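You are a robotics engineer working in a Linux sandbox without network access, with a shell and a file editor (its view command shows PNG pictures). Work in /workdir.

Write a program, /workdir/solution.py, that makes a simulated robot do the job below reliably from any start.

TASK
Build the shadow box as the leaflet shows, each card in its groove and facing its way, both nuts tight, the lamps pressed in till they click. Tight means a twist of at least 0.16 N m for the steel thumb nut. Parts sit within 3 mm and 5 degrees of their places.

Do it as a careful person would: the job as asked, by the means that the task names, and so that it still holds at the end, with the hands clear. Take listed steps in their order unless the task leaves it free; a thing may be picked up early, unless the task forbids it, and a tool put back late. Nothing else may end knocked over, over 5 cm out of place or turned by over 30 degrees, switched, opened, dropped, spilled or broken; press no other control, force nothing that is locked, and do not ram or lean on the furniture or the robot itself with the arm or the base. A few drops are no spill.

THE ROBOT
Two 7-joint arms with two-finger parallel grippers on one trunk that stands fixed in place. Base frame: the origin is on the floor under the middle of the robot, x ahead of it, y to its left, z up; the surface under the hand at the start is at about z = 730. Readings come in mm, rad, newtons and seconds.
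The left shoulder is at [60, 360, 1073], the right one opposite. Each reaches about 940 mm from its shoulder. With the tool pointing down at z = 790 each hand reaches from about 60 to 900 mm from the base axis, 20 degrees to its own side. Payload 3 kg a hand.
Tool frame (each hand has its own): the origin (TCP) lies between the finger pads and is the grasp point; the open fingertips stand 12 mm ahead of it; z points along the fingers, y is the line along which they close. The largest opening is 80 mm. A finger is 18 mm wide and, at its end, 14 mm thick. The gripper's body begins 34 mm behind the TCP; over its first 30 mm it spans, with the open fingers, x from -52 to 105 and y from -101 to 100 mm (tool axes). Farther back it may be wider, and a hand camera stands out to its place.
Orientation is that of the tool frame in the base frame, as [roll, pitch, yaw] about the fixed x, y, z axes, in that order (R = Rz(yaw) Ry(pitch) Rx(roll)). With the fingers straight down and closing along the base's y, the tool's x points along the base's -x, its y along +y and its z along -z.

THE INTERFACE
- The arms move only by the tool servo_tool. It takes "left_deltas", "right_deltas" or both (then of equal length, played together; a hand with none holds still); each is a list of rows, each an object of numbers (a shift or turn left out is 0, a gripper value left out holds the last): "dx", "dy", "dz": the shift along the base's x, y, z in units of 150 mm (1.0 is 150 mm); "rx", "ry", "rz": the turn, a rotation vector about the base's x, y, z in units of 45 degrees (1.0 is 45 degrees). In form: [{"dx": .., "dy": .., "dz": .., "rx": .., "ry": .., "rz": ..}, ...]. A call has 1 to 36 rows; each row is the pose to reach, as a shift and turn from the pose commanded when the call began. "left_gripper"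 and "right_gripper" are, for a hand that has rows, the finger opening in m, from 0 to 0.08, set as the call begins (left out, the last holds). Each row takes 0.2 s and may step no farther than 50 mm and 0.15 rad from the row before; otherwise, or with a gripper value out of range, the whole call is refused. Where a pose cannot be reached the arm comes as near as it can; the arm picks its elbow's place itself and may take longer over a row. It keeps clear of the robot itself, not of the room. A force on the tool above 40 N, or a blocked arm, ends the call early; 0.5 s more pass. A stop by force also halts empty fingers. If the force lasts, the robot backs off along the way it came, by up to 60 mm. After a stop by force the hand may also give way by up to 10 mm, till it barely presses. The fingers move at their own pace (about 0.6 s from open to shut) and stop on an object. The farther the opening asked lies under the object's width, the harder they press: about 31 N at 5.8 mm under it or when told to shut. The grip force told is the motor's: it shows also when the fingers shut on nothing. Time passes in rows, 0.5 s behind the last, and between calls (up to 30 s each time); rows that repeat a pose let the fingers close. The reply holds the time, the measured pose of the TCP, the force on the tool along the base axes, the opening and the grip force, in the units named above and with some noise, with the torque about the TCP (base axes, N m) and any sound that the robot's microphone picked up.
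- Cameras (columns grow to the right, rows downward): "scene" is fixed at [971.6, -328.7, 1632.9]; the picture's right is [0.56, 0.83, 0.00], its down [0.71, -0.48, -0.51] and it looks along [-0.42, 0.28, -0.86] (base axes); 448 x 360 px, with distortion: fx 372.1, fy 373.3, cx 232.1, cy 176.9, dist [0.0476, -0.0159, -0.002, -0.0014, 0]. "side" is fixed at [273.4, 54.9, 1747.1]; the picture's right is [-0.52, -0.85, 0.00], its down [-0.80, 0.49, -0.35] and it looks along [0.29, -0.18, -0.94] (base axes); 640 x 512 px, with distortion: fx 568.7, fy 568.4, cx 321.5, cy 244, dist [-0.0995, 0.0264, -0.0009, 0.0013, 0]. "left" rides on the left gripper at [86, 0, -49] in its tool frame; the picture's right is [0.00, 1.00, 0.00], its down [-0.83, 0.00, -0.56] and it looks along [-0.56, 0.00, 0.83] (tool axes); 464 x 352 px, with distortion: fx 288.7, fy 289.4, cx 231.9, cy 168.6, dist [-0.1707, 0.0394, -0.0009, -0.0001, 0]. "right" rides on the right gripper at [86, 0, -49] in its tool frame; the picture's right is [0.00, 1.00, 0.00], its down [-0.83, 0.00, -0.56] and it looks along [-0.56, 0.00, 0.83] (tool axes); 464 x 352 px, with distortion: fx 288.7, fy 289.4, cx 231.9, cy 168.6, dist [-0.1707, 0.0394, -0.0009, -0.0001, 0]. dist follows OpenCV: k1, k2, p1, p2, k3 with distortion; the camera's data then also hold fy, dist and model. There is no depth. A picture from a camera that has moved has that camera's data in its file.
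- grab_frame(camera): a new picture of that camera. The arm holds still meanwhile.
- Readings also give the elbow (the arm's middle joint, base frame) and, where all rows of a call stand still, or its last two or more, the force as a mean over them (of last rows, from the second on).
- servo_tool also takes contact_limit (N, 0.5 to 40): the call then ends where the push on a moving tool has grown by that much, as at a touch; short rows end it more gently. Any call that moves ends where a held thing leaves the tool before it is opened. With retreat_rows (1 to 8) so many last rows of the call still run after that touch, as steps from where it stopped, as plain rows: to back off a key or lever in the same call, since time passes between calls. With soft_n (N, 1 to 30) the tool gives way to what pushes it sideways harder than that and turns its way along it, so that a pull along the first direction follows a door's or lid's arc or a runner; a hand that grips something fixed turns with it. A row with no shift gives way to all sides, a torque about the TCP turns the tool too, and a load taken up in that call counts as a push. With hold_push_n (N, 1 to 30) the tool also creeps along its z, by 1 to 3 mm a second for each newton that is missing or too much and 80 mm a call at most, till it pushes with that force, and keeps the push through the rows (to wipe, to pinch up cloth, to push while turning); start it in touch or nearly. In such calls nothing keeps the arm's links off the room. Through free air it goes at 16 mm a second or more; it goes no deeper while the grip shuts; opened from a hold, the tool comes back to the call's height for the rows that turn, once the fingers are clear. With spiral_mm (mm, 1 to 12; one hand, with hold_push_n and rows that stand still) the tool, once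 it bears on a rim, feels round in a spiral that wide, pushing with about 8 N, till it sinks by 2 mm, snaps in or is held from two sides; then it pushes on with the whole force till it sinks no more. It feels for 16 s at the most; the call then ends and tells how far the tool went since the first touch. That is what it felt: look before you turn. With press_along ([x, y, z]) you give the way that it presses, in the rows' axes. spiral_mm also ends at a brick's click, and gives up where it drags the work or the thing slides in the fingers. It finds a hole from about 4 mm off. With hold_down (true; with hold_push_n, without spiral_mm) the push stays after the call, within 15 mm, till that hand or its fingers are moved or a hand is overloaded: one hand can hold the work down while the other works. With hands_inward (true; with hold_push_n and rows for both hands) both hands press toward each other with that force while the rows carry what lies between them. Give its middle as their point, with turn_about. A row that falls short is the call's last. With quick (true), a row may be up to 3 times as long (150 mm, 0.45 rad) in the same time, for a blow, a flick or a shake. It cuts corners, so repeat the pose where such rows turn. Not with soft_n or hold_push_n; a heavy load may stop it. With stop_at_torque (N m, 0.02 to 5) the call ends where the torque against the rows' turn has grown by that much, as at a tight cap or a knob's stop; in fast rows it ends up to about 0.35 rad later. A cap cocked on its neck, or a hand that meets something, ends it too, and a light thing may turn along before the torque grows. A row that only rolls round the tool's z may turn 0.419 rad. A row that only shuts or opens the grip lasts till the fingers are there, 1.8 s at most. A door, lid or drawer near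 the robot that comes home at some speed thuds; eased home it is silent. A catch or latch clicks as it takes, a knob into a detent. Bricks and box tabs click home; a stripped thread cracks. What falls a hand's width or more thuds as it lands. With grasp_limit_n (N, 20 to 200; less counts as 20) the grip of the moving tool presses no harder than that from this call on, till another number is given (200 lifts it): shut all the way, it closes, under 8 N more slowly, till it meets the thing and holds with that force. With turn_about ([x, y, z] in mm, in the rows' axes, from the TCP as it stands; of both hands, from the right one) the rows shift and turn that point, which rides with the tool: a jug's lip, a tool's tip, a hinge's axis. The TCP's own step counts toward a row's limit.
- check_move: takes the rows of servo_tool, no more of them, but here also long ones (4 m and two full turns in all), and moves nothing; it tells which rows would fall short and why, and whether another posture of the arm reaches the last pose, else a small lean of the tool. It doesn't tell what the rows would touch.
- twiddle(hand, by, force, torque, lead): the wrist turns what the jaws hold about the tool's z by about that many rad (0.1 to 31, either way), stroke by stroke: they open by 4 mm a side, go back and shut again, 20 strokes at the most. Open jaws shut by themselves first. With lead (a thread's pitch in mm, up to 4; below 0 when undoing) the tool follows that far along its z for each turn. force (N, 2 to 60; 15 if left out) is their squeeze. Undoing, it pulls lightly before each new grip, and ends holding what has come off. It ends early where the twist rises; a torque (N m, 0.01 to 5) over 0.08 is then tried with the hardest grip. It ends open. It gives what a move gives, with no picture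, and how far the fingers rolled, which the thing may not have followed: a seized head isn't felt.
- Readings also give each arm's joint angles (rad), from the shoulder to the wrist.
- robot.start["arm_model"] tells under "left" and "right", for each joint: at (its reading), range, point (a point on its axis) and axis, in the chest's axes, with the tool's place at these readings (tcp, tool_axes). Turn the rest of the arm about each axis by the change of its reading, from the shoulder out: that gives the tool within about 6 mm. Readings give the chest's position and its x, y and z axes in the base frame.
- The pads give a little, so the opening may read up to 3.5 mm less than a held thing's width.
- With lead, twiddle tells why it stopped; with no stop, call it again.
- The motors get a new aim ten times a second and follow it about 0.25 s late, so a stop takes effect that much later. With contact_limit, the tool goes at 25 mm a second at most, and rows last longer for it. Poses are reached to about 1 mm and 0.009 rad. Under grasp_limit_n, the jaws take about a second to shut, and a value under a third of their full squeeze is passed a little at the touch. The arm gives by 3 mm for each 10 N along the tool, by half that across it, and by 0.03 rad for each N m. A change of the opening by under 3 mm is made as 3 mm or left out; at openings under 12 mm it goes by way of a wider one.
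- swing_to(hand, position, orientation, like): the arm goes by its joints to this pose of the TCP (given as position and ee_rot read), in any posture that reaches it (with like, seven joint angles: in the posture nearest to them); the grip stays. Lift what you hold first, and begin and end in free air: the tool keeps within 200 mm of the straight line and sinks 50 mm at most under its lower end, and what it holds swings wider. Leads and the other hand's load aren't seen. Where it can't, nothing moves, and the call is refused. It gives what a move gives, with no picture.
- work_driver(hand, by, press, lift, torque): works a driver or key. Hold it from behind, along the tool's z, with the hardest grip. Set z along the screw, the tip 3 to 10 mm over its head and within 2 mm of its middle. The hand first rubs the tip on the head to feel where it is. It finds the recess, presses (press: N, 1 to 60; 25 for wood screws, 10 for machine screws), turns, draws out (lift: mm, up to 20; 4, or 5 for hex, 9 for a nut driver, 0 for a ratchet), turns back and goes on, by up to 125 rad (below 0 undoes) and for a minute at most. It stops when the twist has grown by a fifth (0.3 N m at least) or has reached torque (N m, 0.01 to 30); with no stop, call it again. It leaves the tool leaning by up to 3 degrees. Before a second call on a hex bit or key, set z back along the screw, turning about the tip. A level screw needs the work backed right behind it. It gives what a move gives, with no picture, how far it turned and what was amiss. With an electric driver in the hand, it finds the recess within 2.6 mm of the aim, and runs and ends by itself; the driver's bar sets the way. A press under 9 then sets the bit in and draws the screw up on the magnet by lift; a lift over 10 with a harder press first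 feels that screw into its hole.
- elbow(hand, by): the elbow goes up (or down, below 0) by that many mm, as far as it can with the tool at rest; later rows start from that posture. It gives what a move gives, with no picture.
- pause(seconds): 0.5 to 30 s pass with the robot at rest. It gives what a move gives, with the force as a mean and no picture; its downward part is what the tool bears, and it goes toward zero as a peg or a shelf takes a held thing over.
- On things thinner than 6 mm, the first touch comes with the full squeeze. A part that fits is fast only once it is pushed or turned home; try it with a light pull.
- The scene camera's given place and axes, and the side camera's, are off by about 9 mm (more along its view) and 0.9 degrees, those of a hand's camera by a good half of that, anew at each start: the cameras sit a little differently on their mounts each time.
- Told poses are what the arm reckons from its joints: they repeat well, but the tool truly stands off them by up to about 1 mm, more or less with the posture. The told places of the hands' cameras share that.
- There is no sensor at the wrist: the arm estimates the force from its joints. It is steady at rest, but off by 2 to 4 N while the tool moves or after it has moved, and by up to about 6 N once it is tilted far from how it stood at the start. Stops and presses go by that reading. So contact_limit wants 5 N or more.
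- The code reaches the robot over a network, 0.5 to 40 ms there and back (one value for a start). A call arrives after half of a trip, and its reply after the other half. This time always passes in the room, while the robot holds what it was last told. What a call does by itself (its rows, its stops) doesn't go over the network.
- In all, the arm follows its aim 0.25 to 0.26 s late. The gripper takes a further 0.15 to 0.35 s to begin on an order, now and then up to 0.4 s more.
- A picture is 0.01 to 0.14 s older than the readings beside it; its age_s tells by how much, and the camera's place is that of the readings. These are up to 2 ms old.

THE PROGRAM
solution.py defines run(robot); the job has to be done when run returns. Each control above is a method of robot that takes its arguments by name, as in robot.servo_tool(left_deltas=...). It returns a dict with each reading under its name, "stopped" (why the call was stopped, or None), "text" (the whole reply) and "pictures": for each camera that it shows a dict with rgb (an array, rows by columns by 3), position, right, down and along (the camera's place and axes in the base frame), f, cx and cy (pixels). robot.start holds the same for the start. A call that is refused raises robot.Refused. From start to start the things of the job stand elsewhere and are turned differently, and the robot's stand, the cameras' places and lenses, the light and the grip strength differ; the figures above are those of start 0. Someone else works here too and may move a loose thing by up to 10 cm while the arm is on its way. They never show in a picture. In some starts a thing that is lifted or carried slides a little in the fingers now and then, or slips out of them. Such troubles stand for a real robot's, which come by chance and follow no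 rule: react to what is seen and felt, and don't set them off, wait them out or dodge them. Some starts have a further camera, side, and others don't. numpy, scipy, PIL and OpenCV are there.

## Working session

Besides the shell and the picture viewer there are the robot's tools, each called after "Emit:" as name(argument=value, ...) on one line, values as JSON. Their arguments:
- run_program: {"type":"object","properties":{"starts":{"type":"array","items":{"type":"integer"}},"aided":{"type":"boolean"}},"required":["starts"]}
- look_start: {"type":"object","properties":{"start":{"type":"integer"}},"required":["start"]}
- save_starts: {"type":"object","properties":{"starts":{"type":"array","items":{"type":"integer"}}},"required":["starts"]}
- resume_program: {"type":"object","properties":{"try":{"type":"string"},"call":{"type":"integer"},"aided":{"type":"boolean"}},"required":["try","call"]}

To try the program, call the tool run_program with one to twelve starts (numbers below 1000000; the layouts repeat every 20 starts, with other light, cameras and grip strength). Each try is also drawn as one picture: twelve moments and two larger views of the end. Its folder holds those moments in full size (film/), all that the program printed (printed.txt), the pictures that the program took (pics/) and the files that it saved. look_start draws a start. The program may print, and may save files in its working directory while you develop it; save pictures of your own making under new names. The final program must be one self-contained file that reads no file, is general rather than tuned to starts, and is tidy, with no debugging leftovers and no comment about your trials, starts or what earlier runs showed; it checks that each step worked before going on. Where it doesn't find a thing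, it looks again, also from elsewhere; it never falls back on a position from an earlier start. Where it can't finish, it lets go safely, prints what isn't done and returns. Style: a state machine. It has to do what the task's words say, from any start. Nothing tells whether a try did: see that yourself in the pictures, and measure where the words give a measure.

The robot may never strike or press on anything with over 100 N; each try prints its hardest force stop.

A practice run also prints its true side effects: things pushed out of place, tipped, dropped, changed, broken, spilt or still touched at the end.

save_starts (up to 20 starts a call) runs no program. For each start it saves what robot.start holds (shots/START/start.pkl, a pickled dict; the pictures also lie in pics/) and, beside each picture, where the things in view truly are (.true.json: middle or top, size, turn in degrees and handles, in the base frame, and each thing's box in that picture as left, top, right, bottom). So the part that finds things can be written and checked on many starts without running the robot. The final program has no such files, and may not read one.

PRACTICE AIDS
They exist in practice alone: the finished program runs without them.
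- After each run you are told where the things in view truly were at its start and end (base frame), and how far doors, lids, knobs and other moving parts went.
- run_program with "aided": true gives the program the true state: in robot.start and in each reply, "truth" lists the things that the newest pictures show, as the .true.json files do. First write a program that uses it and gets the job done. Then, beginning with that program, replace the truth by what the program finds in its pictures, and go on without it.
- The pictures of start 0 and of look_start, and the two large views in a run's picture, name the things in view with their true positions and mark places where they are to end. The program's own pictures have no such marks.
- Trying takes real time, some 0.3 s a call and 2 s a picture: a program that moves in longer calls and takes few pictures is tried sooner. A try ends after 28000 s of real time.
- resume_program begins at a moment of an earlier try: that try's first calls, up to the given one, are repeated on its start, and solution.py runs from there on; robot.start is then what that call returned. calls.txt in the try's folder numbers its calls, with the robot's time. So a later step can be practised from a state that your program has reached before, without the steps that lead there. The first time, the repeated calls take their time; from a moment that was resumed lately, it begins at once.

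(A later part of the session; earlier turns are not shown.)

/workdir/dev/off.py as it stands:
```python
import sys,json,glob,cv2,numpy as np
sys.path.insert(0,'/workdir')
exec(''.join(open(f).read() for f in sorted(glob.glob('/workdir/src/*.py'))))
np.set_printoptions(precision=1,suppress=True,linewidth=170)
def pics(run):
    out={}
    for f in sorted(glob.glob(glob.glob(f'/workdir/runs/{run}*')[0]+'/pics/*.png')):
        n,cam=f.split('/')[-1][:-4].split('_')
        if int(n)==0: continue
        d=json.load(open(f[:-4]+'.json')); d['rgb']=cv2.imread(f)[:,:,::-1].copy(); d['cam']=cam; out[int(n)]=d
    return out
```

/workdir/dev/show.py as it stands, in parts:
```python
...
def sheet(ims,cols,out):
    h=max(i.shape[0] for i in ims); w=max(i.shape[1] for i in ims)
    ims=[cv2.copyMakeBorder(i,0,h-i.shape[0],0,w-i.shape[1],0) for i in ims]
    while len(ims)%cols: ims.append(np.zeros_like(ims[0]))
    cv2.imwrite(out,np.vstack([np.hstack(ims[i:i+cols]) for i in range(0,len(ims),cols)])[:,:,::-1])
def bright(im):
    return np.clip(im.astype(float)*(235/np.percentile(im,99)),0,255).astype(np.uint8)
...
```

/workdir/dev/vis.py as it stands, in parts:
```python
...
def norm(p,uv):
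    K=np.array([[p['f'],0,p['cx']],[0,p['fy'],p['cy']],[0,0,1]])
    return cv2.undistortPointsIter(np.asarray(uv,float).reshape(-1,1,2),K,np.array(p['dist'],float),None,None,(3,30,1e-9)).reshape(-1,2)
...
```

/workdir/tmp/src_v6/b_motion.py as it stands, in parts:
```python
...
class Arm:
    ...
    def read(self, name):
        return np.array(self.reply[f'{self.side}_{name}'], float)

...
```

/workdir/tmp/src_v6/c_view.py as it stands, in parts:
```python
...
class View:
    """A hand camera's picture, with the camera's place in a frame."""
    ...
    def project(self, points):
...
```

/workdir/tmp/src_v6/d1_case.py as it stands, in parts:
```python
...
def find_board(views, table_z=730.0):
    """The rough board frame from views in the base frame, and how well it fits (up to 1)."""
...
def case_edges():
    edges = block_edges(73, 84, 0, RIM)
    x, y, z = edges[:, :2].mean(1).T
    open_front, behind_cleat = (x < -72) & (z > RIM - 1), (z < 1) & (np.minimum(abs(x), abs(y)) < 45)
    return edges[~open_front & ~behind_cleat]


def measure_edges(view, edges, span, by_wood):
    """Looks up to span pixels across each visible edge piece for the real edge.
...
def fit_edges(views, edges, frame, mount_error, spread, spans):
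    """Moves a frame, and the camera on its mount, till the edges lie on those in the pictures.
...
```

View /workdir/tmp/a.png

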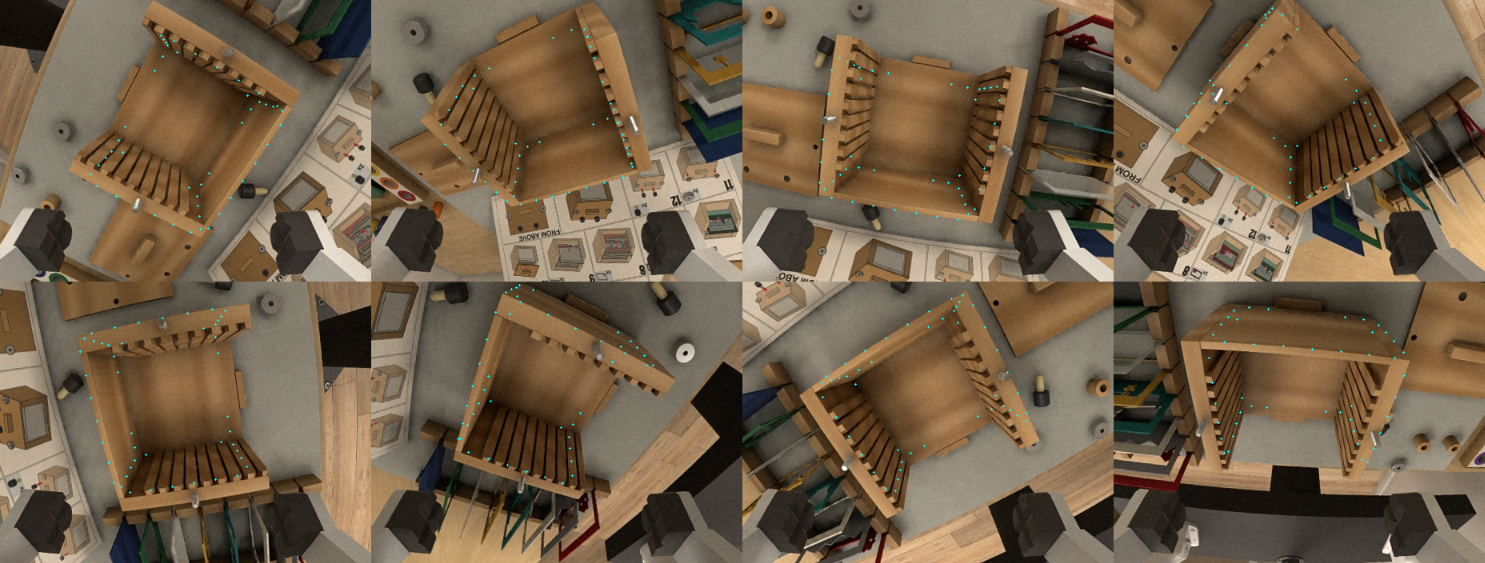

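```bash
cd /workdir
cat > tmp/v9.py <<'E'
import os; os.environ['OMP_NUM_THREADS']='1'; os.environ['OPENBLAS_NUM_THREADS']='1'
exec(open('/workdir/dev/off.py').read())
cv2.setNumThreads(1)
import time
C=[(638,-55),(488,-55),(438,-5),(538,-55),(538,-5),(538,45),(488,-5),(538,-5),(438,95),(538,45),(488,-55),(488,-105),(538,-5),(538,-5),(488,-55),(588,95),(488,-55),(488,-5),(488,-55),(588,-5)]
def fit(V,fr,d):
    f,e,sh=fit_edges(V,case_edges(),fr,vec(0,0,d,0,0,0),vec(10,10,5,3,5,5,8,8,8,8),(20,12,6,3,2,2))
    n=0
    for v in V:
        p,nr,seen=measure_edges(v,case_edges(),2,False); n+=(np.abs((v.project(p)*nr).sum(1)-seen)<1).sum()
    return f,e,sh,n/len(V)
for run in sorted(glob.glob('/workdir/runs/031_*')+glob.glob('/workdir/runs/022_*'))[int(sys.argv[1])::2]:
    run=run.split('/')[-1]; P=pics(run); c=vec(*C[int(run[-3:])%20])
    for cam in('left','right'):
        N=[n for n in sorted(P) if P[n]['cam']==cam]; N=N[:11] if cam=='right' else [n for n in N if n<min(k for k in P if P[k]['cam']=='right')][-14:-3]
        V=[View(P[n],80) for n in N]; rough,_=find_board(V); t=time.time(); o=[]
        for d in(-12,0,12):
            f,e,sh,n=fit(V,rough,d); o.append(f"{np.linalg.norm(f.origin[:2]-c):4.1f} z{e[2]:5.1f} s{sh:.2f} n{n:4.1f}")
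        print(run[-3:],cam[0],f'{np.linalg.norm(rough.origin[:2]-c):4.1f}',' | '.join(o),f'{time.time()-t:.0f}s',flush=True)
E
(timeout 500 python3 tmp/v9.py 0 > tmp/o0.txt & timeout 500 python3 tmp/v9.py 1 > tmp/o1.txt; wait); cat tmp/o0.txt tmp/o1.txt | sort
```

```text
212 l  6.1  1.6 z  3.6 s0.95 n19.1 |  1.6 z  3.6 s0.95 n19.1 |  1.6 z  3.6 s0.95 n19.1 1s
212 r  2.2  1.9 z  5.5 s0.96 n18.9 |  1.9 z  5.5 s0.96 n18.9 |  2.0 z  5.5 s0.96 n18.9 1s
213 l  6.1  1.3 z -7.4 s0.96 n18.7 |  1.3 z -7.4 s0.96 n18.7 |  1.3 z -7.4 s0.96 n18.7 1s
213 r  6.1  1.7 z  4.3 s0.97 n19.4 |  1.7 z  4.3 s0.97 n19.4 |  1.7 z  4.3 s0.97 n19.4 1s
214 l  1.0  1.2 z  4.8 s0.83 n15.5 |  1.2 z  4.8 s0.83 n15.5 |  1.2 z  4.8 s0.83 n15.5 1s
214 r  8.1  2.5 z -4.0 s0.95 n18.9 |  2.5 z -4.0 s0.95 n18.9 |  2.5 z -4.0 s0.95 n18.9 1s
215 l  5.0  1.2 z  1.1 s0.85 n14.9 |  1.2 z  1.1 s0.85 n14.9 |  1.2 z  1.1 s0.85 n14.9 1s
215 r  5.0  2.0 z -4.6 s0.98 n19.5 |  2.0 z -4.6 s0.98 n19.5 |  2.0 z -4.6 s0.98 n19.5 1s
216 l  8.5  1.4 z -7.4 s0.97 n18.6 |  1.4 z -7.4 s0.97 n18.6 |  1.4 z -7.4 s0.97 n18.6 1s
216 r  5.0  1.9 z -1.5 s0.94 n18.6 |  1.9 z -1.5 s0.94 n18.6 |  1.9 z -1.5 s0.94 n18.6 1s
217 l  5.0  1.0 z  3.6 s0.94 n18.6 |  1.0 z  3.6 s0.94 n18.6 |  1.0 z  3.6 s0.94 n18.6 1s
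217 r  5.0  0.9 z  1.1 s0.89 n18.1 |  0.9 z  1.1 s0.89 n18.1 |  0.9 z  1.1 s0.89 n18.1 1s
218 l  4.1  1.2 z -0.3 s0.98 n17.9 |  1.2 z -0.3 s0.98 n17.9 |  1.2 z -0.3 s0.98 n17.9 1s
218 r  9.8 14.9 z-12.3 s0.91 n14.4 |  1.6 z 17.2 s0.97 n17.9 |  1.6 z 17.2 s0.97 n17.9 1s
219 l  4.1  1.4 z  4.4 s0.96 n19.4 |  1.4 z  4.4 s0.96 n19.4 |  1.4 z  4.4 s0.96 n19.4 1s
219 r  5.0  1.5 z 10.2 s0.96 n17.9 |  1.5 z 10.2 s0.96 n17.9 |  1.5 z 10.2 s0.96 n17.9 1s
220 l  5.4  1.3 z  9.5 s0.95 n17.5 |  1.3 z  9.5 s0.95 n17.5 |  1.3 z  9.5 s0.95 n17.5 1s
220 r  5.4  1.3 z -2.0 s0.99 n20.5 |  1.3 z -2.0 s0.99 n20.5 |  1.3 z -2.0 s0.99 n20.5 1s
225 l  6.1  0.8 z -4.5 s0.98 n18.9 |  0.8 z -4.5 s0.98 n18.9 |  0.8 z -4.5 s0.98 n18.9 1s
225 r 10.0  1.2 z -6.7 s0.96 n19.1 |  1.2 z -6.7 s0.96 n19.1 |  1.2 z -6.7 s0.96 n19.1 1s
226 l  5.0  1.0 z -0.8 s0.99 n17.7 |  1.0 z -0.8 s0.99 n17.7 |  1.0 z -0.8 s0.99 n17.7 1s
226 r  5.0  0.8 z  0.0 s0.95 n19.0 |  0.8 z  0.0 s0.95 n19.0 |  0.8 z  0.1 s0.95 n19.0 1s
231 l  4.1  2.7 z 14.7 s0.97 n18.3 |  2.7 z 14.7 s0.97 n18.3 |  2.7 z 14.7 s0.97 n18.3 1s
231 r  5.0  2.3 z -4.9 s0.96 n18.8 |  2.3 z -4.9 s0.96 n18.8 |  2.3 z -4.9 s0.96 n18.8 1s
260 l  2.2  1.2 z -1.1 s0.97 n20.5 |  1.2 z -1.1 s0.97 n20.5 |  1.2 z -1.1 s0.97 n20.5 1s
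260 r  2.2  1.7 z  9.9 s0.93 n18.3 |  1.7 z  9.9 s0.93 n18.3 |  1.7 z  9.9 s0.93 n18.3 1s
261 l  5.0  1.6 z  3.5 s0.80 n16.5 |  1.6 z  3.5 s0.80 n16.5 |  1.6 z  3.5 s0.80 n16.5 2s
261 r  1.0  2.0 z  7.4 s0.90 n17.7 |  2.0 z  7.4 s0.90 n17.7 |  2.0 z  7.4 s0.90 n17.7 1s
262 l  6.7  0.9 z -4.0 s0.93 n18.0 |  0.9 z -4.0 s0.93 n18.0 |  0.9 z -4.0 s0.93 n18.0 1s
262 r  6.7  1.1 z -5.0 s0.98 n20.4 |  1.1 z -5.0 s0.98 n20.4 |  1.1 z -5.0 s0.98 n20.4 1s
263 l  5.4  1.6 z  3.2 s0.98 n18.0 |  1.6 z  3.2 s0.98 n18.0 |  1.6 z  3.2 s0.98 n18.0 1s
263 r  7.8  1.7 z -0.0 s0.97 n19.8 |  1.7 z -0.0 s0.97 n19.8 |  1.7 z -0.0 s0.97 n19.8 1s
264 l  3.6  0.5 z -5.9 s0.96 n17.5 |  0.5 z -5.9 s0.96 n17.5 |  0.5 z -5.9 s0.96 n17.5 1s
264 r  3.6  1.4 z  3.0 s0.95 n19.0 |  1.4 z  3.0 s0.95 n19.0 |  1.4 z  3.0 s0.95 n19.0 1s
265 l  2.2  1.5 z -3.7 s0.97 n18.2 |  1.5 z -3.7 s0.97 n18.2 |  1.5 z -3.7 s0.97 n18.2 1s
265 r 13.2 15.2 z-16.0 s0.90 n13.3 | 15.2 z-16.0 s0.89 n13.3 |  3.0 z 14.4 s0.90 n16.4 1s
266 l  9.4  1.5 z-19.3 s0.98 n18.5 |  1.5 z-19.3 s0.98 n18.5 |  1.5 z-19.3 s0.98 n18.5 1s
266 r  8.5  2.2 z -6.0 s0.97 n19.8 |  2.2 z -6.0 s0.97 n19.8 |  2.2 z -6.0 s0.97 n19.8 1s
267 l  3.6 14.0 z-15.3 s0.86 n12.8 |  1.1 z 15.4 s0.98 n17.9 |  1.1 z 15.4 s0.98 n17.9 1s
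267 r  3.6  1.3 z -7.2 s0.99 n20.7 |  1.3 z -7.2 s0.99 n20.7 |  1.3 z -7.2 s0.99 n20.7 1s
268 l  3.6  1.4 z  7.4 s0.92 n17.0 |  1.4 z  7.4 s0.92 n17.0 |  1.4 z  7.4 s0.92 n17.0 1s
268 r  6.7  2.7 z -4.7 s0.97 n20.0 |  2.7 z -4.7 s0.97 n20.0 |  2.7 z -4.7 s0.97 n20.0 1s
269 l  9.2  1.5 z -8.8 s0.95 n19.7 |  1.5 z -8.8 s0.95 n19.7 |  1.5 z -8.8 s0.95 n19.7 1s
269 r 10.4  2.2 z-12.5 s0.97 n19.6 |  2.2 z-12.5 s0.97 n19.6 |  2.2 z-12.5 s0.97 n19.6 1s
270 l  8.5  1.1 z-18.4 s0.96 n18.7 |  1.1 z-18.4 s0.96 n18.7 |  1.1 z-18.4 s0.96 n18.7 1s
270 r  8.5  2.0 z -6.2 s0.97 n19.0 |  2.0 z -6.2 s0.97 n19.0 |  2.0 z -6.2 s0.97 n19.0 1s
271 l  6.4  1.7 z  0.6 s0.92 n18.2 |  1.7 z  0.6 s0.92 n18.2 |  1.7 z  0.6 s0.92 n18.2 1s
271 r  4.1  2.9 z  0.6 s0.90 n18.1 |  2.9 z  0.6 s0.90 n18.1 |  2.9 z  0.6 s0.90 n18.1 1s
```

```bash
cd /workdir; ls runs/031_start267/pics/*.png | tail -9 | xargs -n1 basename | tr '\n' ' '; ls runs/031_start270/pics/*.png | sed -n 38,48p | xargs -n1 basename | tr '\n' ' '; python3 - <<'E'
import cv2,glob,sys,numpy as np
sys.path.insert(0,'dev'); from show import sheet,bright
f=sorted(glob.glob('runs/031_start267/pics/*.png')); g=sorted(glob.glob('runs/031_start270/pics/*.png'))
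L=[f[-8],f[-1],sorted(glob.glob('runs/032_start267/pics/*.png'))[-1]]+g[-60:-57]
ims=[]
for x in L:
    im=np.ascontiguousarray(cv2.resize(bright(cv2.imread(x)[:,:,::-1]),None,fx=1.1,fy=1.1,interpolation=cv2.INTER_CUBIC)); cv2.putText(im,x[9:17]+x[-14:],(4,14),0,0.5,(255,255,0),1); ims.append(im)
sheet(ims,3,'tmp/a.png')
E
```

```text
264_right.png 277_right.png 279_right.png 288_right.png 290_right.png 292_right.png 294_right.png 296_right.png 298_right.png 100_right.png 102_right.png 113_right.png 115_right.png 117_right.png 120_right.png 122_right.png 124_right.png 128_left.png 130_left.png 132_left.png 
```

View /workdir/tmp/a.png

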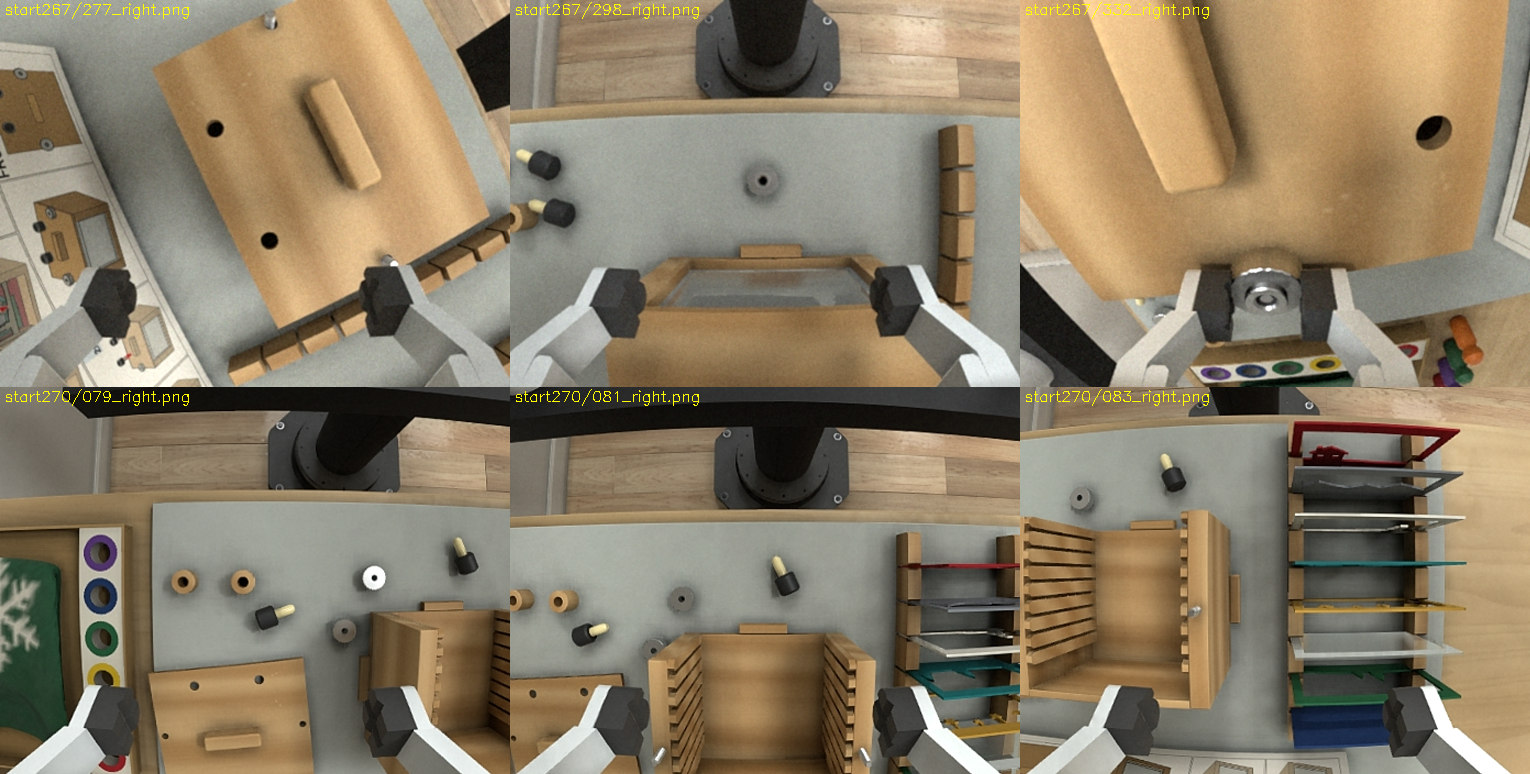

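```bash
cd /workdir; ls; cat mk.sh; wc -l src/*.py; cat src/a_head.py src/b_motion.py
```

```text
__pycache__
dev
mk.sh
pics
runs
shots
solution.py
src
start0
tmp
#!/bin/bash
# mk.sh [extra files]: builds solution.py from src/ (plus practice files)
cd /workdir; cat src/*.py "$@" > solution.py; python3 -c "import ast;ast.parse(open('solution.py').read())" && python3 -B -c "import solution" && wc -l solution.py
   20 src/a_head.py
  281 src/b_motion.py
   86 src/c_view.py
  130 src/d1_case.py
  186 src/d2_parts.py
   85 src/d3_cards.py
   90 src/e_space.py
  194 src/f_grasp.py
  548 src/g_job.py
 1620 total
"""Builds the shadow box: eight cards, the lid, two thumb nuts and two lamps.

The hand cameras find the case, tell the cards in the rack apart by their colours and search the
board for the loose parts. The class Job at the end is the state machine that does the steps.

Lengths are in mm and angles in degrees. A pose is [x, y, z, yaw, pitch, roll]: with all angles
zero the fingers point down and close along y, and the hand camera looks ahead along x; a positive
pitch lifts the camera. Once the case is found, everything is given in the board frame: the origin
lies on the board under the middle of the case, x points to the case's back, y to its left, z up.
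"""
import collections
import contextlib
import itertools

import cv2
import numpy as np
from scipy import ndimage
from scipy.optimize import least_squares, linear_sum_assignment
from scipy.spatial.transform import Rotation


# ---------------------------------------------------------------- geometry

DOWN = np.diag([-1.0, 1.0, -1.0])
CAMERA_AT = np.array([86.0, 0.0, -49.0])
CAMERA_AXIS = np.array([-0.562, 0.0, 0.827])


class Trouble(Exception):
    """A step did not go as it should; the text says what happened."""


class OutOfReach(Trouble):
    """An arm came only near the pose it was sent to."""


@contextlib.contextmanager
def only_reported(robot):
    """Trouble inside this block is printed and has no further consequence."""
    try:
        yield
    except (Trouble, robot.Refused) as trouble:
        print(f'letting go: {trouble}')


def vec(*values):
    return np.array(values, float)


def spin(rotation_vector):
    return cv2.Rodrigues(np.asarray(rotation_vector, float))[0]


def about_z(degrees):
    return spin([0, 0, np.radians(degrees)])


def wrap(degrees, period=360.0):
    return (degrees + period / 2) % period - period / 2


def heading(degrees):
    return about_z(degrees)[:, 0]


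def make_pose(point, yaw=0.0, pitch=0.0, roll=0.0):
    return vec(*point, yaw, pitch, roll)


def at_height(pose, z):
    return vec(*pose[:2], z, *pose[3:])


def shifted(pose, shift):
    return vec(*(pose[:3] + shift), *pose[3:])


def raised(pose, up):
    return at_height(pose, pose[2] + up)


def attitude(pose):
    return Rotation.from_euler('ZYX', pose[3:], degrees=True).as_matrix() @ DOWN


def viewpoint(target, distance, yaw, pitch):
    """The pose from which the hand camera has the target in the middle of its picture."""
    axes = attitude(vec(0, 0, 0, yaw, pitch, 0))
    return make_pose(target - axes @ (CAMERA_AT + distance * CAMERA_AXIS), yaw, pitch)


class Frame:
    """A frame that is shifted, and turned about the vertical."""

    def __init__(self, x=0.0, y=0.0, z=0.0, yaw=0.0):
        self.origin, self.yaw, self.axes = vec(x, y, z), yaw, about_z(yaw)

    def outward(self, points):
        return np.asarray(points, float) @ self.axes.T + self.origin

    def inward(self, points):
        return (np.asarray(points, float) - self.origin) @ self.axes

    def pose_outward(self, pose):
        return make_pose(self.outward(pose[:3]), pose[3] + self.yaw, *pose[4:])

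    def pose_inward(self, pose):
        return make_pose(self.inward(pose[:3]), pose[3] - self.yaw, *pose[4:])

    def moved(self, x, y, z, yaw):
        return Frame(*self.outward([x, y, z]), self.yaw + yaw)


# ---------------------------------------------------------------- arms

class Linkage:
    """The joints of one arm, in the base frame; tells how well a pose can be reached."""

    def __init__(self, start, side):
        model = start['arm_model'][side]
        chest, axes = np.array(start['chest position']), np.array(start['chest axes'])
        self.at, self.limits = np.array(model['at']), np.array(model['range'])
        self.points = np.array(model['point']) @ axes + chest
        self.axes = np.array(model['axis']) @ axes
        self.tcp = np.array(model['tcp']) @ axes + chest
        self.tool = (np.array(model['tool_axes']) @ axes).T
        self.shoulder = self.points[0]
        self.sense = np.sign(self.axes[0, 2])

    def forward(self, joints):
        turn, shift, points, axes = np.eye(3), np.zeros(3), [], []
        for point, axis, angle in zip(self.points, self.axes, joints - self.at):
            points.append(turn @ point + shift)
            axes.append(turn @ axis)
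            step = spin(axes[-1] * angle)
            turn, shift = step @ turn, step @ (shift - points[-1]) + points[-1]
        return turn @ self.tcp + shift, turn @ self.tool, np.array(points), np.array(axes)

    def solve(self, pose):
        """Joint angles for a pose with the elbow straight above the arm's line, or None."""
        away = pose[:2] - self.shoulder[:2]
        bearing = np.arctan2(away[1], away[0])
        joints = vec(self.sense * bearing, 0.2, 0, 2.0, 0, 1.0, self.sense * (bearing - np.radians(pose[3])))
        free, wanted = [0, 1, 3, 4, 5, 6], attitude(pose)
        for _ in range(25):
            tcp, tool, points, axes = self.forward(joints)
            error = np.r_[(pose[:3] - tcp) / 300, cv2.Rodrigues(wanted @ tool.T)[0].ravel()]
            if np.abs(error).max() < 2e-3:
                return joints
            jacobian = np.c_[np.cross(axes, tcp - points) / 300, axes][free].T
            step = np.linalg.solve(jacobian.T @ jacobian + 1e-3 * np.eye(6), jacobian.T @ error)
            joints[free] += step / max(1, np.abs(step).max() / 0.4)
        return None

    def margin(self, joints):
        """Radians to the nearest joint limit or to the stretched elbow."""
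        if joints is None:
            return -1.0
        to_limits = np.minimum(joints - self.limits[:, 0], self.limits[:, 1] - joints)
        return min(to_limits.min(), joints[3] - 0.6)


class Arm:
    """One arm with its gripper and camera. Poses go in and out in self.frame."""

    def __init__(self, robot, side):
        self.robot, self.side = robot, side
        self.linkage = Linkage(robot.start, side)
        self.rest = vec(450, 520 if side == 'left' else -520, 1100, 0, 0, 0)
        self.frame = Frame()
        self.mount_error = np.zeros(6)
        self.reply, self.sounds = robot.start, ''
        self.aim = self._measured()

    def read(self, name):
        return np.array(self.reply[f'{self.side}_{name}'], float)

    def _measured(self):
        axes = Rotation.from_euler('xyz', self.read('ee_rot')).as_matrix() @ DOWN
        yaw, pitch, roll = Rotation.from_matrix(axes).as_euler('ZYX', degrees=True)
        away = self.read('position')[:2] - self.linkage.shoulder[:2]
        by_joints = np.degrees(np.arctan2(away[1], away[0]) - self.linkage.sense * self.read('joint angles')[6])
        return make_pose(self.read('position'), by_joints + wrap(yaw - by_joints), pitch, roll)

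    @property
    def pose(self):
        return self.frame.pose_inward(self._measured())

    @property
    def goal(self):
        return self.frame.pose_inward(self.aim)

    @property
    def width(self):
        return float(self.read('width'))

    def middle_yaw(self, pose):
        """The yaw at which the wrist stands in the middle of its range."""
        away = self.frame.outward(pose[:3])[:2] - self.linkage.shoulder[:2]
        bearing = np.arctan2(away[1], away[0]) - self.linkage.sense * self.linkage.limits[6].mean()
        return np.degrees(bearing) - self.frame.yaw

    def unwound(self, pose):
        middle = self.middle_yaw(pose)
        return make_pose(pose[:3], middle + wrap(pose[3] - middle), *pose[4:])

    def joints(self, pose):
        return self.linkage.solve(self.frame.pose_outward(pose))

    def ease(self, *poses):
        return min(self.linkage.margin(self.joints(pose)) for pose in poses)

    def _rows(self, poses):
        back = attitude(self.aim).T
        keys = 'dx', 'dy', 'dz', 'rx', 'ry', 'rz'
        return [dict(zip(keys, np.r_[(pose[:3] - self.aim[:3]) / 150,
                                     Rotation.from_matrix(attitude(pose) @ back).as_rotvec() / (np.pi / 4)].tolist()))
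                for pose in poses]

    def _servo(self, poses, grip=None, **options):
        """One call of the servo; returns why it ended early, or None."""
        options[f'{self.side}_deltas'] = self._rows(poses)
        if grip is not None:
            options[f'{self.side}_gripper'] = float(grip) / 1000
        self.reply = self.robot.servo_tool(**options)
        self.sounds += str(self.reply.get('heard') or '')
        stopped, reached = self.reply['stopped'], self._measured()
        miss = max(np.linalg.norm((reached - poses[-1])[:3]), 2 * np.abs(reached - poses[-1])[3:].max())
        self.aim = reached if stopped or miss > 1.5 else poses[-1]
        if not stopped and miss > 5 and 'out of reach' in self.reply['text']:
            raise OutOfReach(f'the {self.side} arm does not reach its goal')
        return stopped

    def try_move(self, *waypoints, step=45.0, grip=None, **options):
        """Goes through the waypoints in straight lines; returns why it stopped, or None."""
        poses, last = [], self.aim
        for pose in map(self.frame.pose_outward, waypoints):
            change = pose - last
            if poses and np.abs(change).max() < 0.01:
                continue
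            count = int(np.ceil(max(np.linalg.norm(change[:3]) / step, np.linalg.norm(change[3:]) / 7.5, 1)))
            poses += [last + change * k / count for k in range(1, count + 1)] + [pose]
            last = pose
        poses.pop()
        while poses:
            count = sum(1 for _ in itertools.takewhile(lambda p: np.abs(p - self.aim)[3:].sum() < 165, poses[:36]))
            stopped = self._servo(poses[:count], grip, **options)
            if stopped:
                return stopped
            poses = poses[count:]
        return None

    def move(self, *waypoints, **options):
        stopped = self.try_move(*waypoints, **options)
        if stopped:
            raise Trouble(f'the {self.side} arm stopped: {stopped}')

    def raise_elbow(self):
        """Brings the elbow back above the arm's line where it has swung aside."""
        joints = self.linkage.solve(self.aim)
        if joints is not None:
            sag = self.linkage.forward(joints)[2][3, 2] - self.read('elbow')[2]
            if sag > 12:
                self.reply = self.robot.elbow(hand=self.side, by=float(sag))

        """Opens or shuts the fingers on the spot; returns the opening reached."""
        self._servo([self.aim] * 4, opening)
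        return self.width

    def touch(self, pose, force=7.0, step=3.0):
        """Goes slowly toward a pose; returns whether it met something on the way."""
        stopped = self.try_move(pose, step=step, contact_limit=force)
        if stopped and 'force' not in stopped:
            raise Trouble(f'the {self.side} arm stopped: {stopped}')
        return bool(stopped)

    def blocked(self, pose, force=7.0, step=3.0):
        """Like touch; but the force reading is unsteady, so a stop counts only when it comes again at that place."""
        stops = []
        while self.touch(pose, force, step):
            stops.append(self.pose[:3])
            if len(stops) > 2 or (len(stops) == 2 and np.linalg.norm(stops[1] - stops[0]) < 2):
                return True
        return False

    def press(self, force, rows=6, **options):
        """Pushes on the spot with a set force."""
        stopped = self._servo([self.aim] * rows, hold_push_n=force, **options)
        self.aim = self._measured()
        return stopped

    def twiddle(self, **options):
        """Turns what stands between the fingers; returns why it ended early, or None."""
        self.reply = self.robot.twiddle(hand=self.side, **options)
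        self.aim = self._measured()
        return self.reply['stopped']

    def picture(self):
        picture = self.robot.grab_frame(camera=self.side)['pictures'][self.side]
        return View(picture, self.width, self.frame, self.mount_error)
```

```bash
cd /workdir; cat src/c_view.py src/d1_case.py
```

```text
# ---------------------------------------------------------------- pictures

def box_corners(x, y, z):
    return np.array(list(itertools.product(x, y, z)), float)


def warmth(rgb):
    """High on wood, low on the grey board, whatever the brightness."""
    return (rgb[..., 0] - rgb[..., 2]) / (rgb.sum(-1) + 15)


class View:
    """A hand camera's picture, with the camera's place in a frame."""

    def __init__(self, picture, opening, frame=Frame(), mount_error=np.zeros(6)):
        self.rgb = picture['rgb'].astype(np.float32)
        self.light = np.log(self.rgb.mean(-1) + 4)
        self.cream = self.light + 4 * warmth(self.rgb)
        self.focal, self.middle = vec(picture['f'], picture['fy']), vec(picture['cx'], picture['cy'])
        self.distortion = np.array(picture['dist'], float)
        u, _, v = np.linalg.svd(np.array([picture['right'], picture['down'], picture['along']], float).T)
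        self.told_axes, self.told_position = u @ v, np.array(picture['position'], float)
        self.free = self._beside_fingers(opening, mount_error)
        self.place(frame, mount_error)

    def place(self, frame, mount_error):
        self.position = frame.inward(self.told_position + self.told_axes @ mount_error[:3])
        self.axes = frame.axes.T @ self.told_axes @ spin(mount_error[3:] / 1000)
        return self

    def _beside_fingers(self, opening, mount_error):
        """Marks the pixels that the fingers do not hide."""
        axes = np.c_[vec(0, 1, 0), np.cross(CAMERA_AXIS, vec(0, 1, 0)), CAMERA_AXIS]
        self.position, self.axes = CAMERA_AT + axes @ mount_error[:3], axes @ spin(mount_error[3:] / 1000)
        free, slack = np.ones(self.rgb.shape[:2], np.uint8), 3 if mount_error.any() else 8
        for side in (1, -1):
            inner, across = opening / 2 - slack, (-10 - slack, 10 + slack)
            corners = np.r_[box_corners(across, (side * inner, side * (inner + 14 + 2 * slack)), (-9, 12 + slack)),
                            box_corners(across, (side * (inner + 10), side * (inner + 26 + 2 * slack)), (-22, -34))]
            self._blank(free, corners)
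        return free.astype(np.float32)

    def _blank(self, mask, points):
        seen = (points - self.position) @ self.axes
        points = points[np.linalg.norm(seen[:, :2], axis=1) < 2.5 * seen[:, 2]]
        if len(points):
            cv2.fillConvexPoly(mask, cv2.convexHull(np.round(self.project(points)).astype(np.int32)), 0)

    def beside(self, solids):
        """Marks the pixels that neither the fingers nor these solids hide."""
        free = self.free.astype(np.uint8)
        for frame, half, radius in solids:
            x, y = half + radius
            cuts = np.linspace(-x, x, int(x / 30) + 2), np.linspace(-y, y, int(y / 30) + 2)
            for xs, ys in itertools.product(*(zip(cut, cut[1:]) for cut in cuts)):
                self._blank(free, frame.outward(box_corners(xs, ys, (-frame.origin[2], 0))))
        return free.astype(np.float32)

    def project(self, points):
        seen = (np.asarray(points, float) - self.position) @ self.axes
        depth = np.maximum(seen[..., 2], 1.0)
        x, y = seen[..., 0] / depth, seen[..., 1] / depth
        k1, k2, p1, p2, _ = self.distortion
        r = np.minimum(x * x + y * y, 2.0)
        radial = 1 + k1 * r + k2 * r * r
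        return np.stack([x * radial + 2 * p1 * x * y + p2 * (r + 2 * x * x),
                         y * radial + 2 * p2 * x * y + p1 * (r + 2 * y * y)], -1) * self.focal + self.middle

    @staticmethod
    def pick(image, pixels):
        grid = np.clip(pixels, -9, 9999).reshape(-1, pixels.shape[-2], 2).astype(np.float32)
        return cv2.remap(image, grid, None, cv2.INTER_LINEAR).reshape(pixels.shape[:-1] + image.shape[2:])

    def colours(self, pixels):
        """The colours at these pixels, and which of them lie in the free part of the picture."""
        return self.pick(self.rgb, pixels), self.pick(self.free, pixels) > 0.999

    def sample(self, points):
        return self.colours(self.project(points))


def plane(xs, ys, z):
    """A level grid of points; rows run along x and columns along y."""
    return np.stack(np.broadcast_arrays(np.asarray(xs, float)[:, None], np.asarray(ys, float)[None], float(z)), -1)


# ---------------------------------------------------------------- finding the case

RIM, LID_TOP, STUD_TOP, NUT_TOP, HANDLE_TOP, LAMP_TOP = 111.0, 117.0, 129.0, 130.0, 135.0, 137.0

# What shows round the case at two heights: a weight (wood is above zero, the grey board below) and spans of x and y.
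WOOD_PATCHES = {0: [(1.0, -70, 70, -80, 80), (-1.0, -186, -90, -310, 130), (-0.3, -90, -25, -315, -95),
                    (0.5, -215, -197, -310, 130), (0.3, -186, 100, -345, -325)],
                108: [(1.0, -70, 70, -80, 80), (-0.5, 78, 100, -80, 80), (-0.3, -70, 70, 88, 104),
                      (-0.3, -70, 70, -104, -88)]}


def wood_map(view):
    """A picture that is 1 on wood and -1 on grey or white."""
    warm = warmth(cv2.GaussianBlur(view.rgb, (0, 0), 1.0))
    levels = np.clip(warm[view.free > 0] * 500 + 64, 0, 255).astype(np.uint8)
    middle = (cv2.threshold(levels, 0, 1, cv2.THRESH_OTSU)[0] - 64) / 500
    return np.clip((warm - middle) / 0.04, -1, 1).astype(np.float32) * view.free


def mean_wood(views, points):
    pixels = [view.project(points) for view in views]
    seen = sum(View.pick(view.free, p) for view, p in zip(views, pixels))
    return sum(View.pick(wood_map(view), p) for view, p in zip(views, pixels)) / np.maximum(seen, 1)


def find_board(views, table_z=730.0):
    """The rough board frame from views in the base frame, and how well it fits (up to 1)."""
    board_z, cell = table_z + 9, 4.0
    xs, ys = np.arange(100, 1000, cell), np.arange(-640, 640, cell)
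    maps = {z: mean_wood(views, plane(xs, ys, board_z + z)) for z in WOOD_PATCHES}
    reach = np.arange(-380, 381, cell)
    best = (-1.0, None)
    for yaw in range(-44, 45, 2):
        x, y, _ = np.moveaxis(Frame(yaw=yaw).inward(plane(reach, reach, 0)), -1, 0)
        score = 0
        for z, patches in WOOD_PATCHES.items():
            masks = [(weight, (x > x0) & (x < x1) & (y > y0) & (y < y1)) for weight, x0, x1, y0, y1 in patches]
            score = score + cv2.filter2D(maps[z], -1, sum(weight * mask / mask.sum() for weight, mask in masks),
                                         borderType=cv2.BORDER_CONSTANT)
        score /= sum(abs(patch[0]) for patches in WOOD_PATCHES.values() for patch in patches)
        i, j = np.unravel_index(score.argmax(), score.shape)
        if score[i, j] > best[0]:
            best = (score[i, j], Frame(xs[i], ys[j], board_z, yaw))
    return best[1], best[0]


def block_edges(half_x, half_y, bottom, top, piece=24.0):
    """Short pieces of a block's edges: their two ends, and the normals of the two faces that meet there."""
    middle, half = vec(0, 0, (top + bottom) / 2), vec(half_x, half_y, (top - bottom) / 2)
    pieces = []
    for along in range(3):
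        first, second = np.delete(np.eye(3), along, 0)
        cuts = np.linspace(3 - half[along], half[along] - 3, int(2 * half[along] / piece) + 1)
        for a, b, (t0, t1) in itertools.product((first, -first), (second, -second), zip(cuts, cuts[1:])):
            base = middle + (a + b) * half
            pieces.append([base + t0 * np.eye(3)[along], base + t1 * np.eye(3)[along], a, b])
    return np.array(pieces)


def case_edges():
    edges = block_edges(73, 84, 0, RIM)
    x, y, z = edges[:, :2].mean(1).T
    open_front, behind_cleat = (x < -72) & (z > RIM - 1), (z < 1) & (np.minimum(abs(x), abs(y)) < 45)
    return edges[~open_front & ~behind_cleat]


def measure_edges(view, edges, span, by_wood):
    """Looks up to span pixels across each visible edge piece for the real edge.

    Returns the pieces' middles, their normals in the picture and where along these the edge lies.
    """
    middles = edges[:, :2].mean(1)
    toward = view.position - middles
    facing = np.einsum('nkj,nj->nk', edges[:, 2:], toward) / np.linalg.norm(toward, axis=1)[:, None]
    outline = (facing.max(1) > 0) & (facing.min(1) < 0)
    keep = (outline if by_wood else facing.max(1) > 0) & (np.abs(facing).min(1) > 0.06)
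    edges, middles = edges[keep], middles[keep]
    along = view.project(edges[:, :1] + np.linspace(0, 1, 9)[:, None] * (edges[:, 1:2] - edges[:, :1]))
    normals = (along[:, -1] - along[:, 0])[:, ::-1] * vec(1, -1)
    length = np.linalg.norm(normals, axis=1)
    outward = view.project(middles + edges[:, 2:].sum(1)) - along[:, 4]
    normals *= (np.sign((normals * outward).sum(1)) / np.maximum(length, 1e-6))[:, None]
    offsets = np.arange(-span - 2, span + 2.1, 0.5)
    rgb, free = view.colours(along[:, :, None] + offsets[:, None] * normals[:, None, None])
    profile = rgb.mean(1)
    if by_wood:
        strength = -ndimage.gaussian_filter1d(warmth(profile), 2, 1, order=1) / 0.004
    else:
        slope = ndimage.gaussian_filter1d(profile, 1.5, 1, order=1)
        strength = np.linalg.norm(slope, axis=-1) / (0.02 * profile.mean((1, 2))[:, None] + 0.3)
    rows, peak = np.arange(len(edges)), strength[:, 4:-4].argmax(1) + 4
    before, top, after = (strength[rows, peak + k] for k in (-1, 0, 1))
    good = (top > 1) & (top >= np.maximum(before, after)) & free.all((1, 2)) & (length > 6)
    offset = offsets[peak] + 0.25 * (before - after) / np.minimum(before - 2 * top + after, -1e-6)
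    return middles[good], normals[good], ((normals * along[:, 4]).sum(1) + offset)[good]


def fit_edges(views, edges, frame, mount_error, spread, spans):
    """Moves a frame, and the camera on its mount, till the edges lie on those in the pictures.

    spread: how far x, y, z, yaw and the six mount errors may be off. Returns the frame, the mount
    error and the share of the measured edge pieces that agree.
    """
    def settle(values):
        change = values * spread
        found, error = frame.moved(*change[:4]), mount_error + change[4:]
        for view in views:
            view.place(found, error)
        return found, error

    def misses(values):
        settle(values)
        return np.concatenate([(view.project(points) * normals).sum(1) - seen
                               for view, (points, normals, seen) in zip(views, marks)])

    values = np.zeros(10)
    for span in spans:
        settle(values)
        marks = [measure_edges(view, edges, span, by_wood=span > 4) for view in views]
        values = least_squares(lambda v: np.r_[misses(v), 0.3 * v], values, loss='cauchy', f_scale=span / 5).x
    agreeing = np.abs(misses(values)) < 1
    return *settle(values), agreeing.sum() / max(len(agreeing), 8 * len(views))


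def calibrate(views, frame, mount_error):
    """The exact board frame and the camera's error on its mount, from views all round the case."""
    spread = vec(10, 10, 5, 3, 5, 5, 5, 8, 8, 8)
    return fit_edges(views, case_edges(), frame, mount_error, spread, (20, 12, 6, 3, 2, 2))
```

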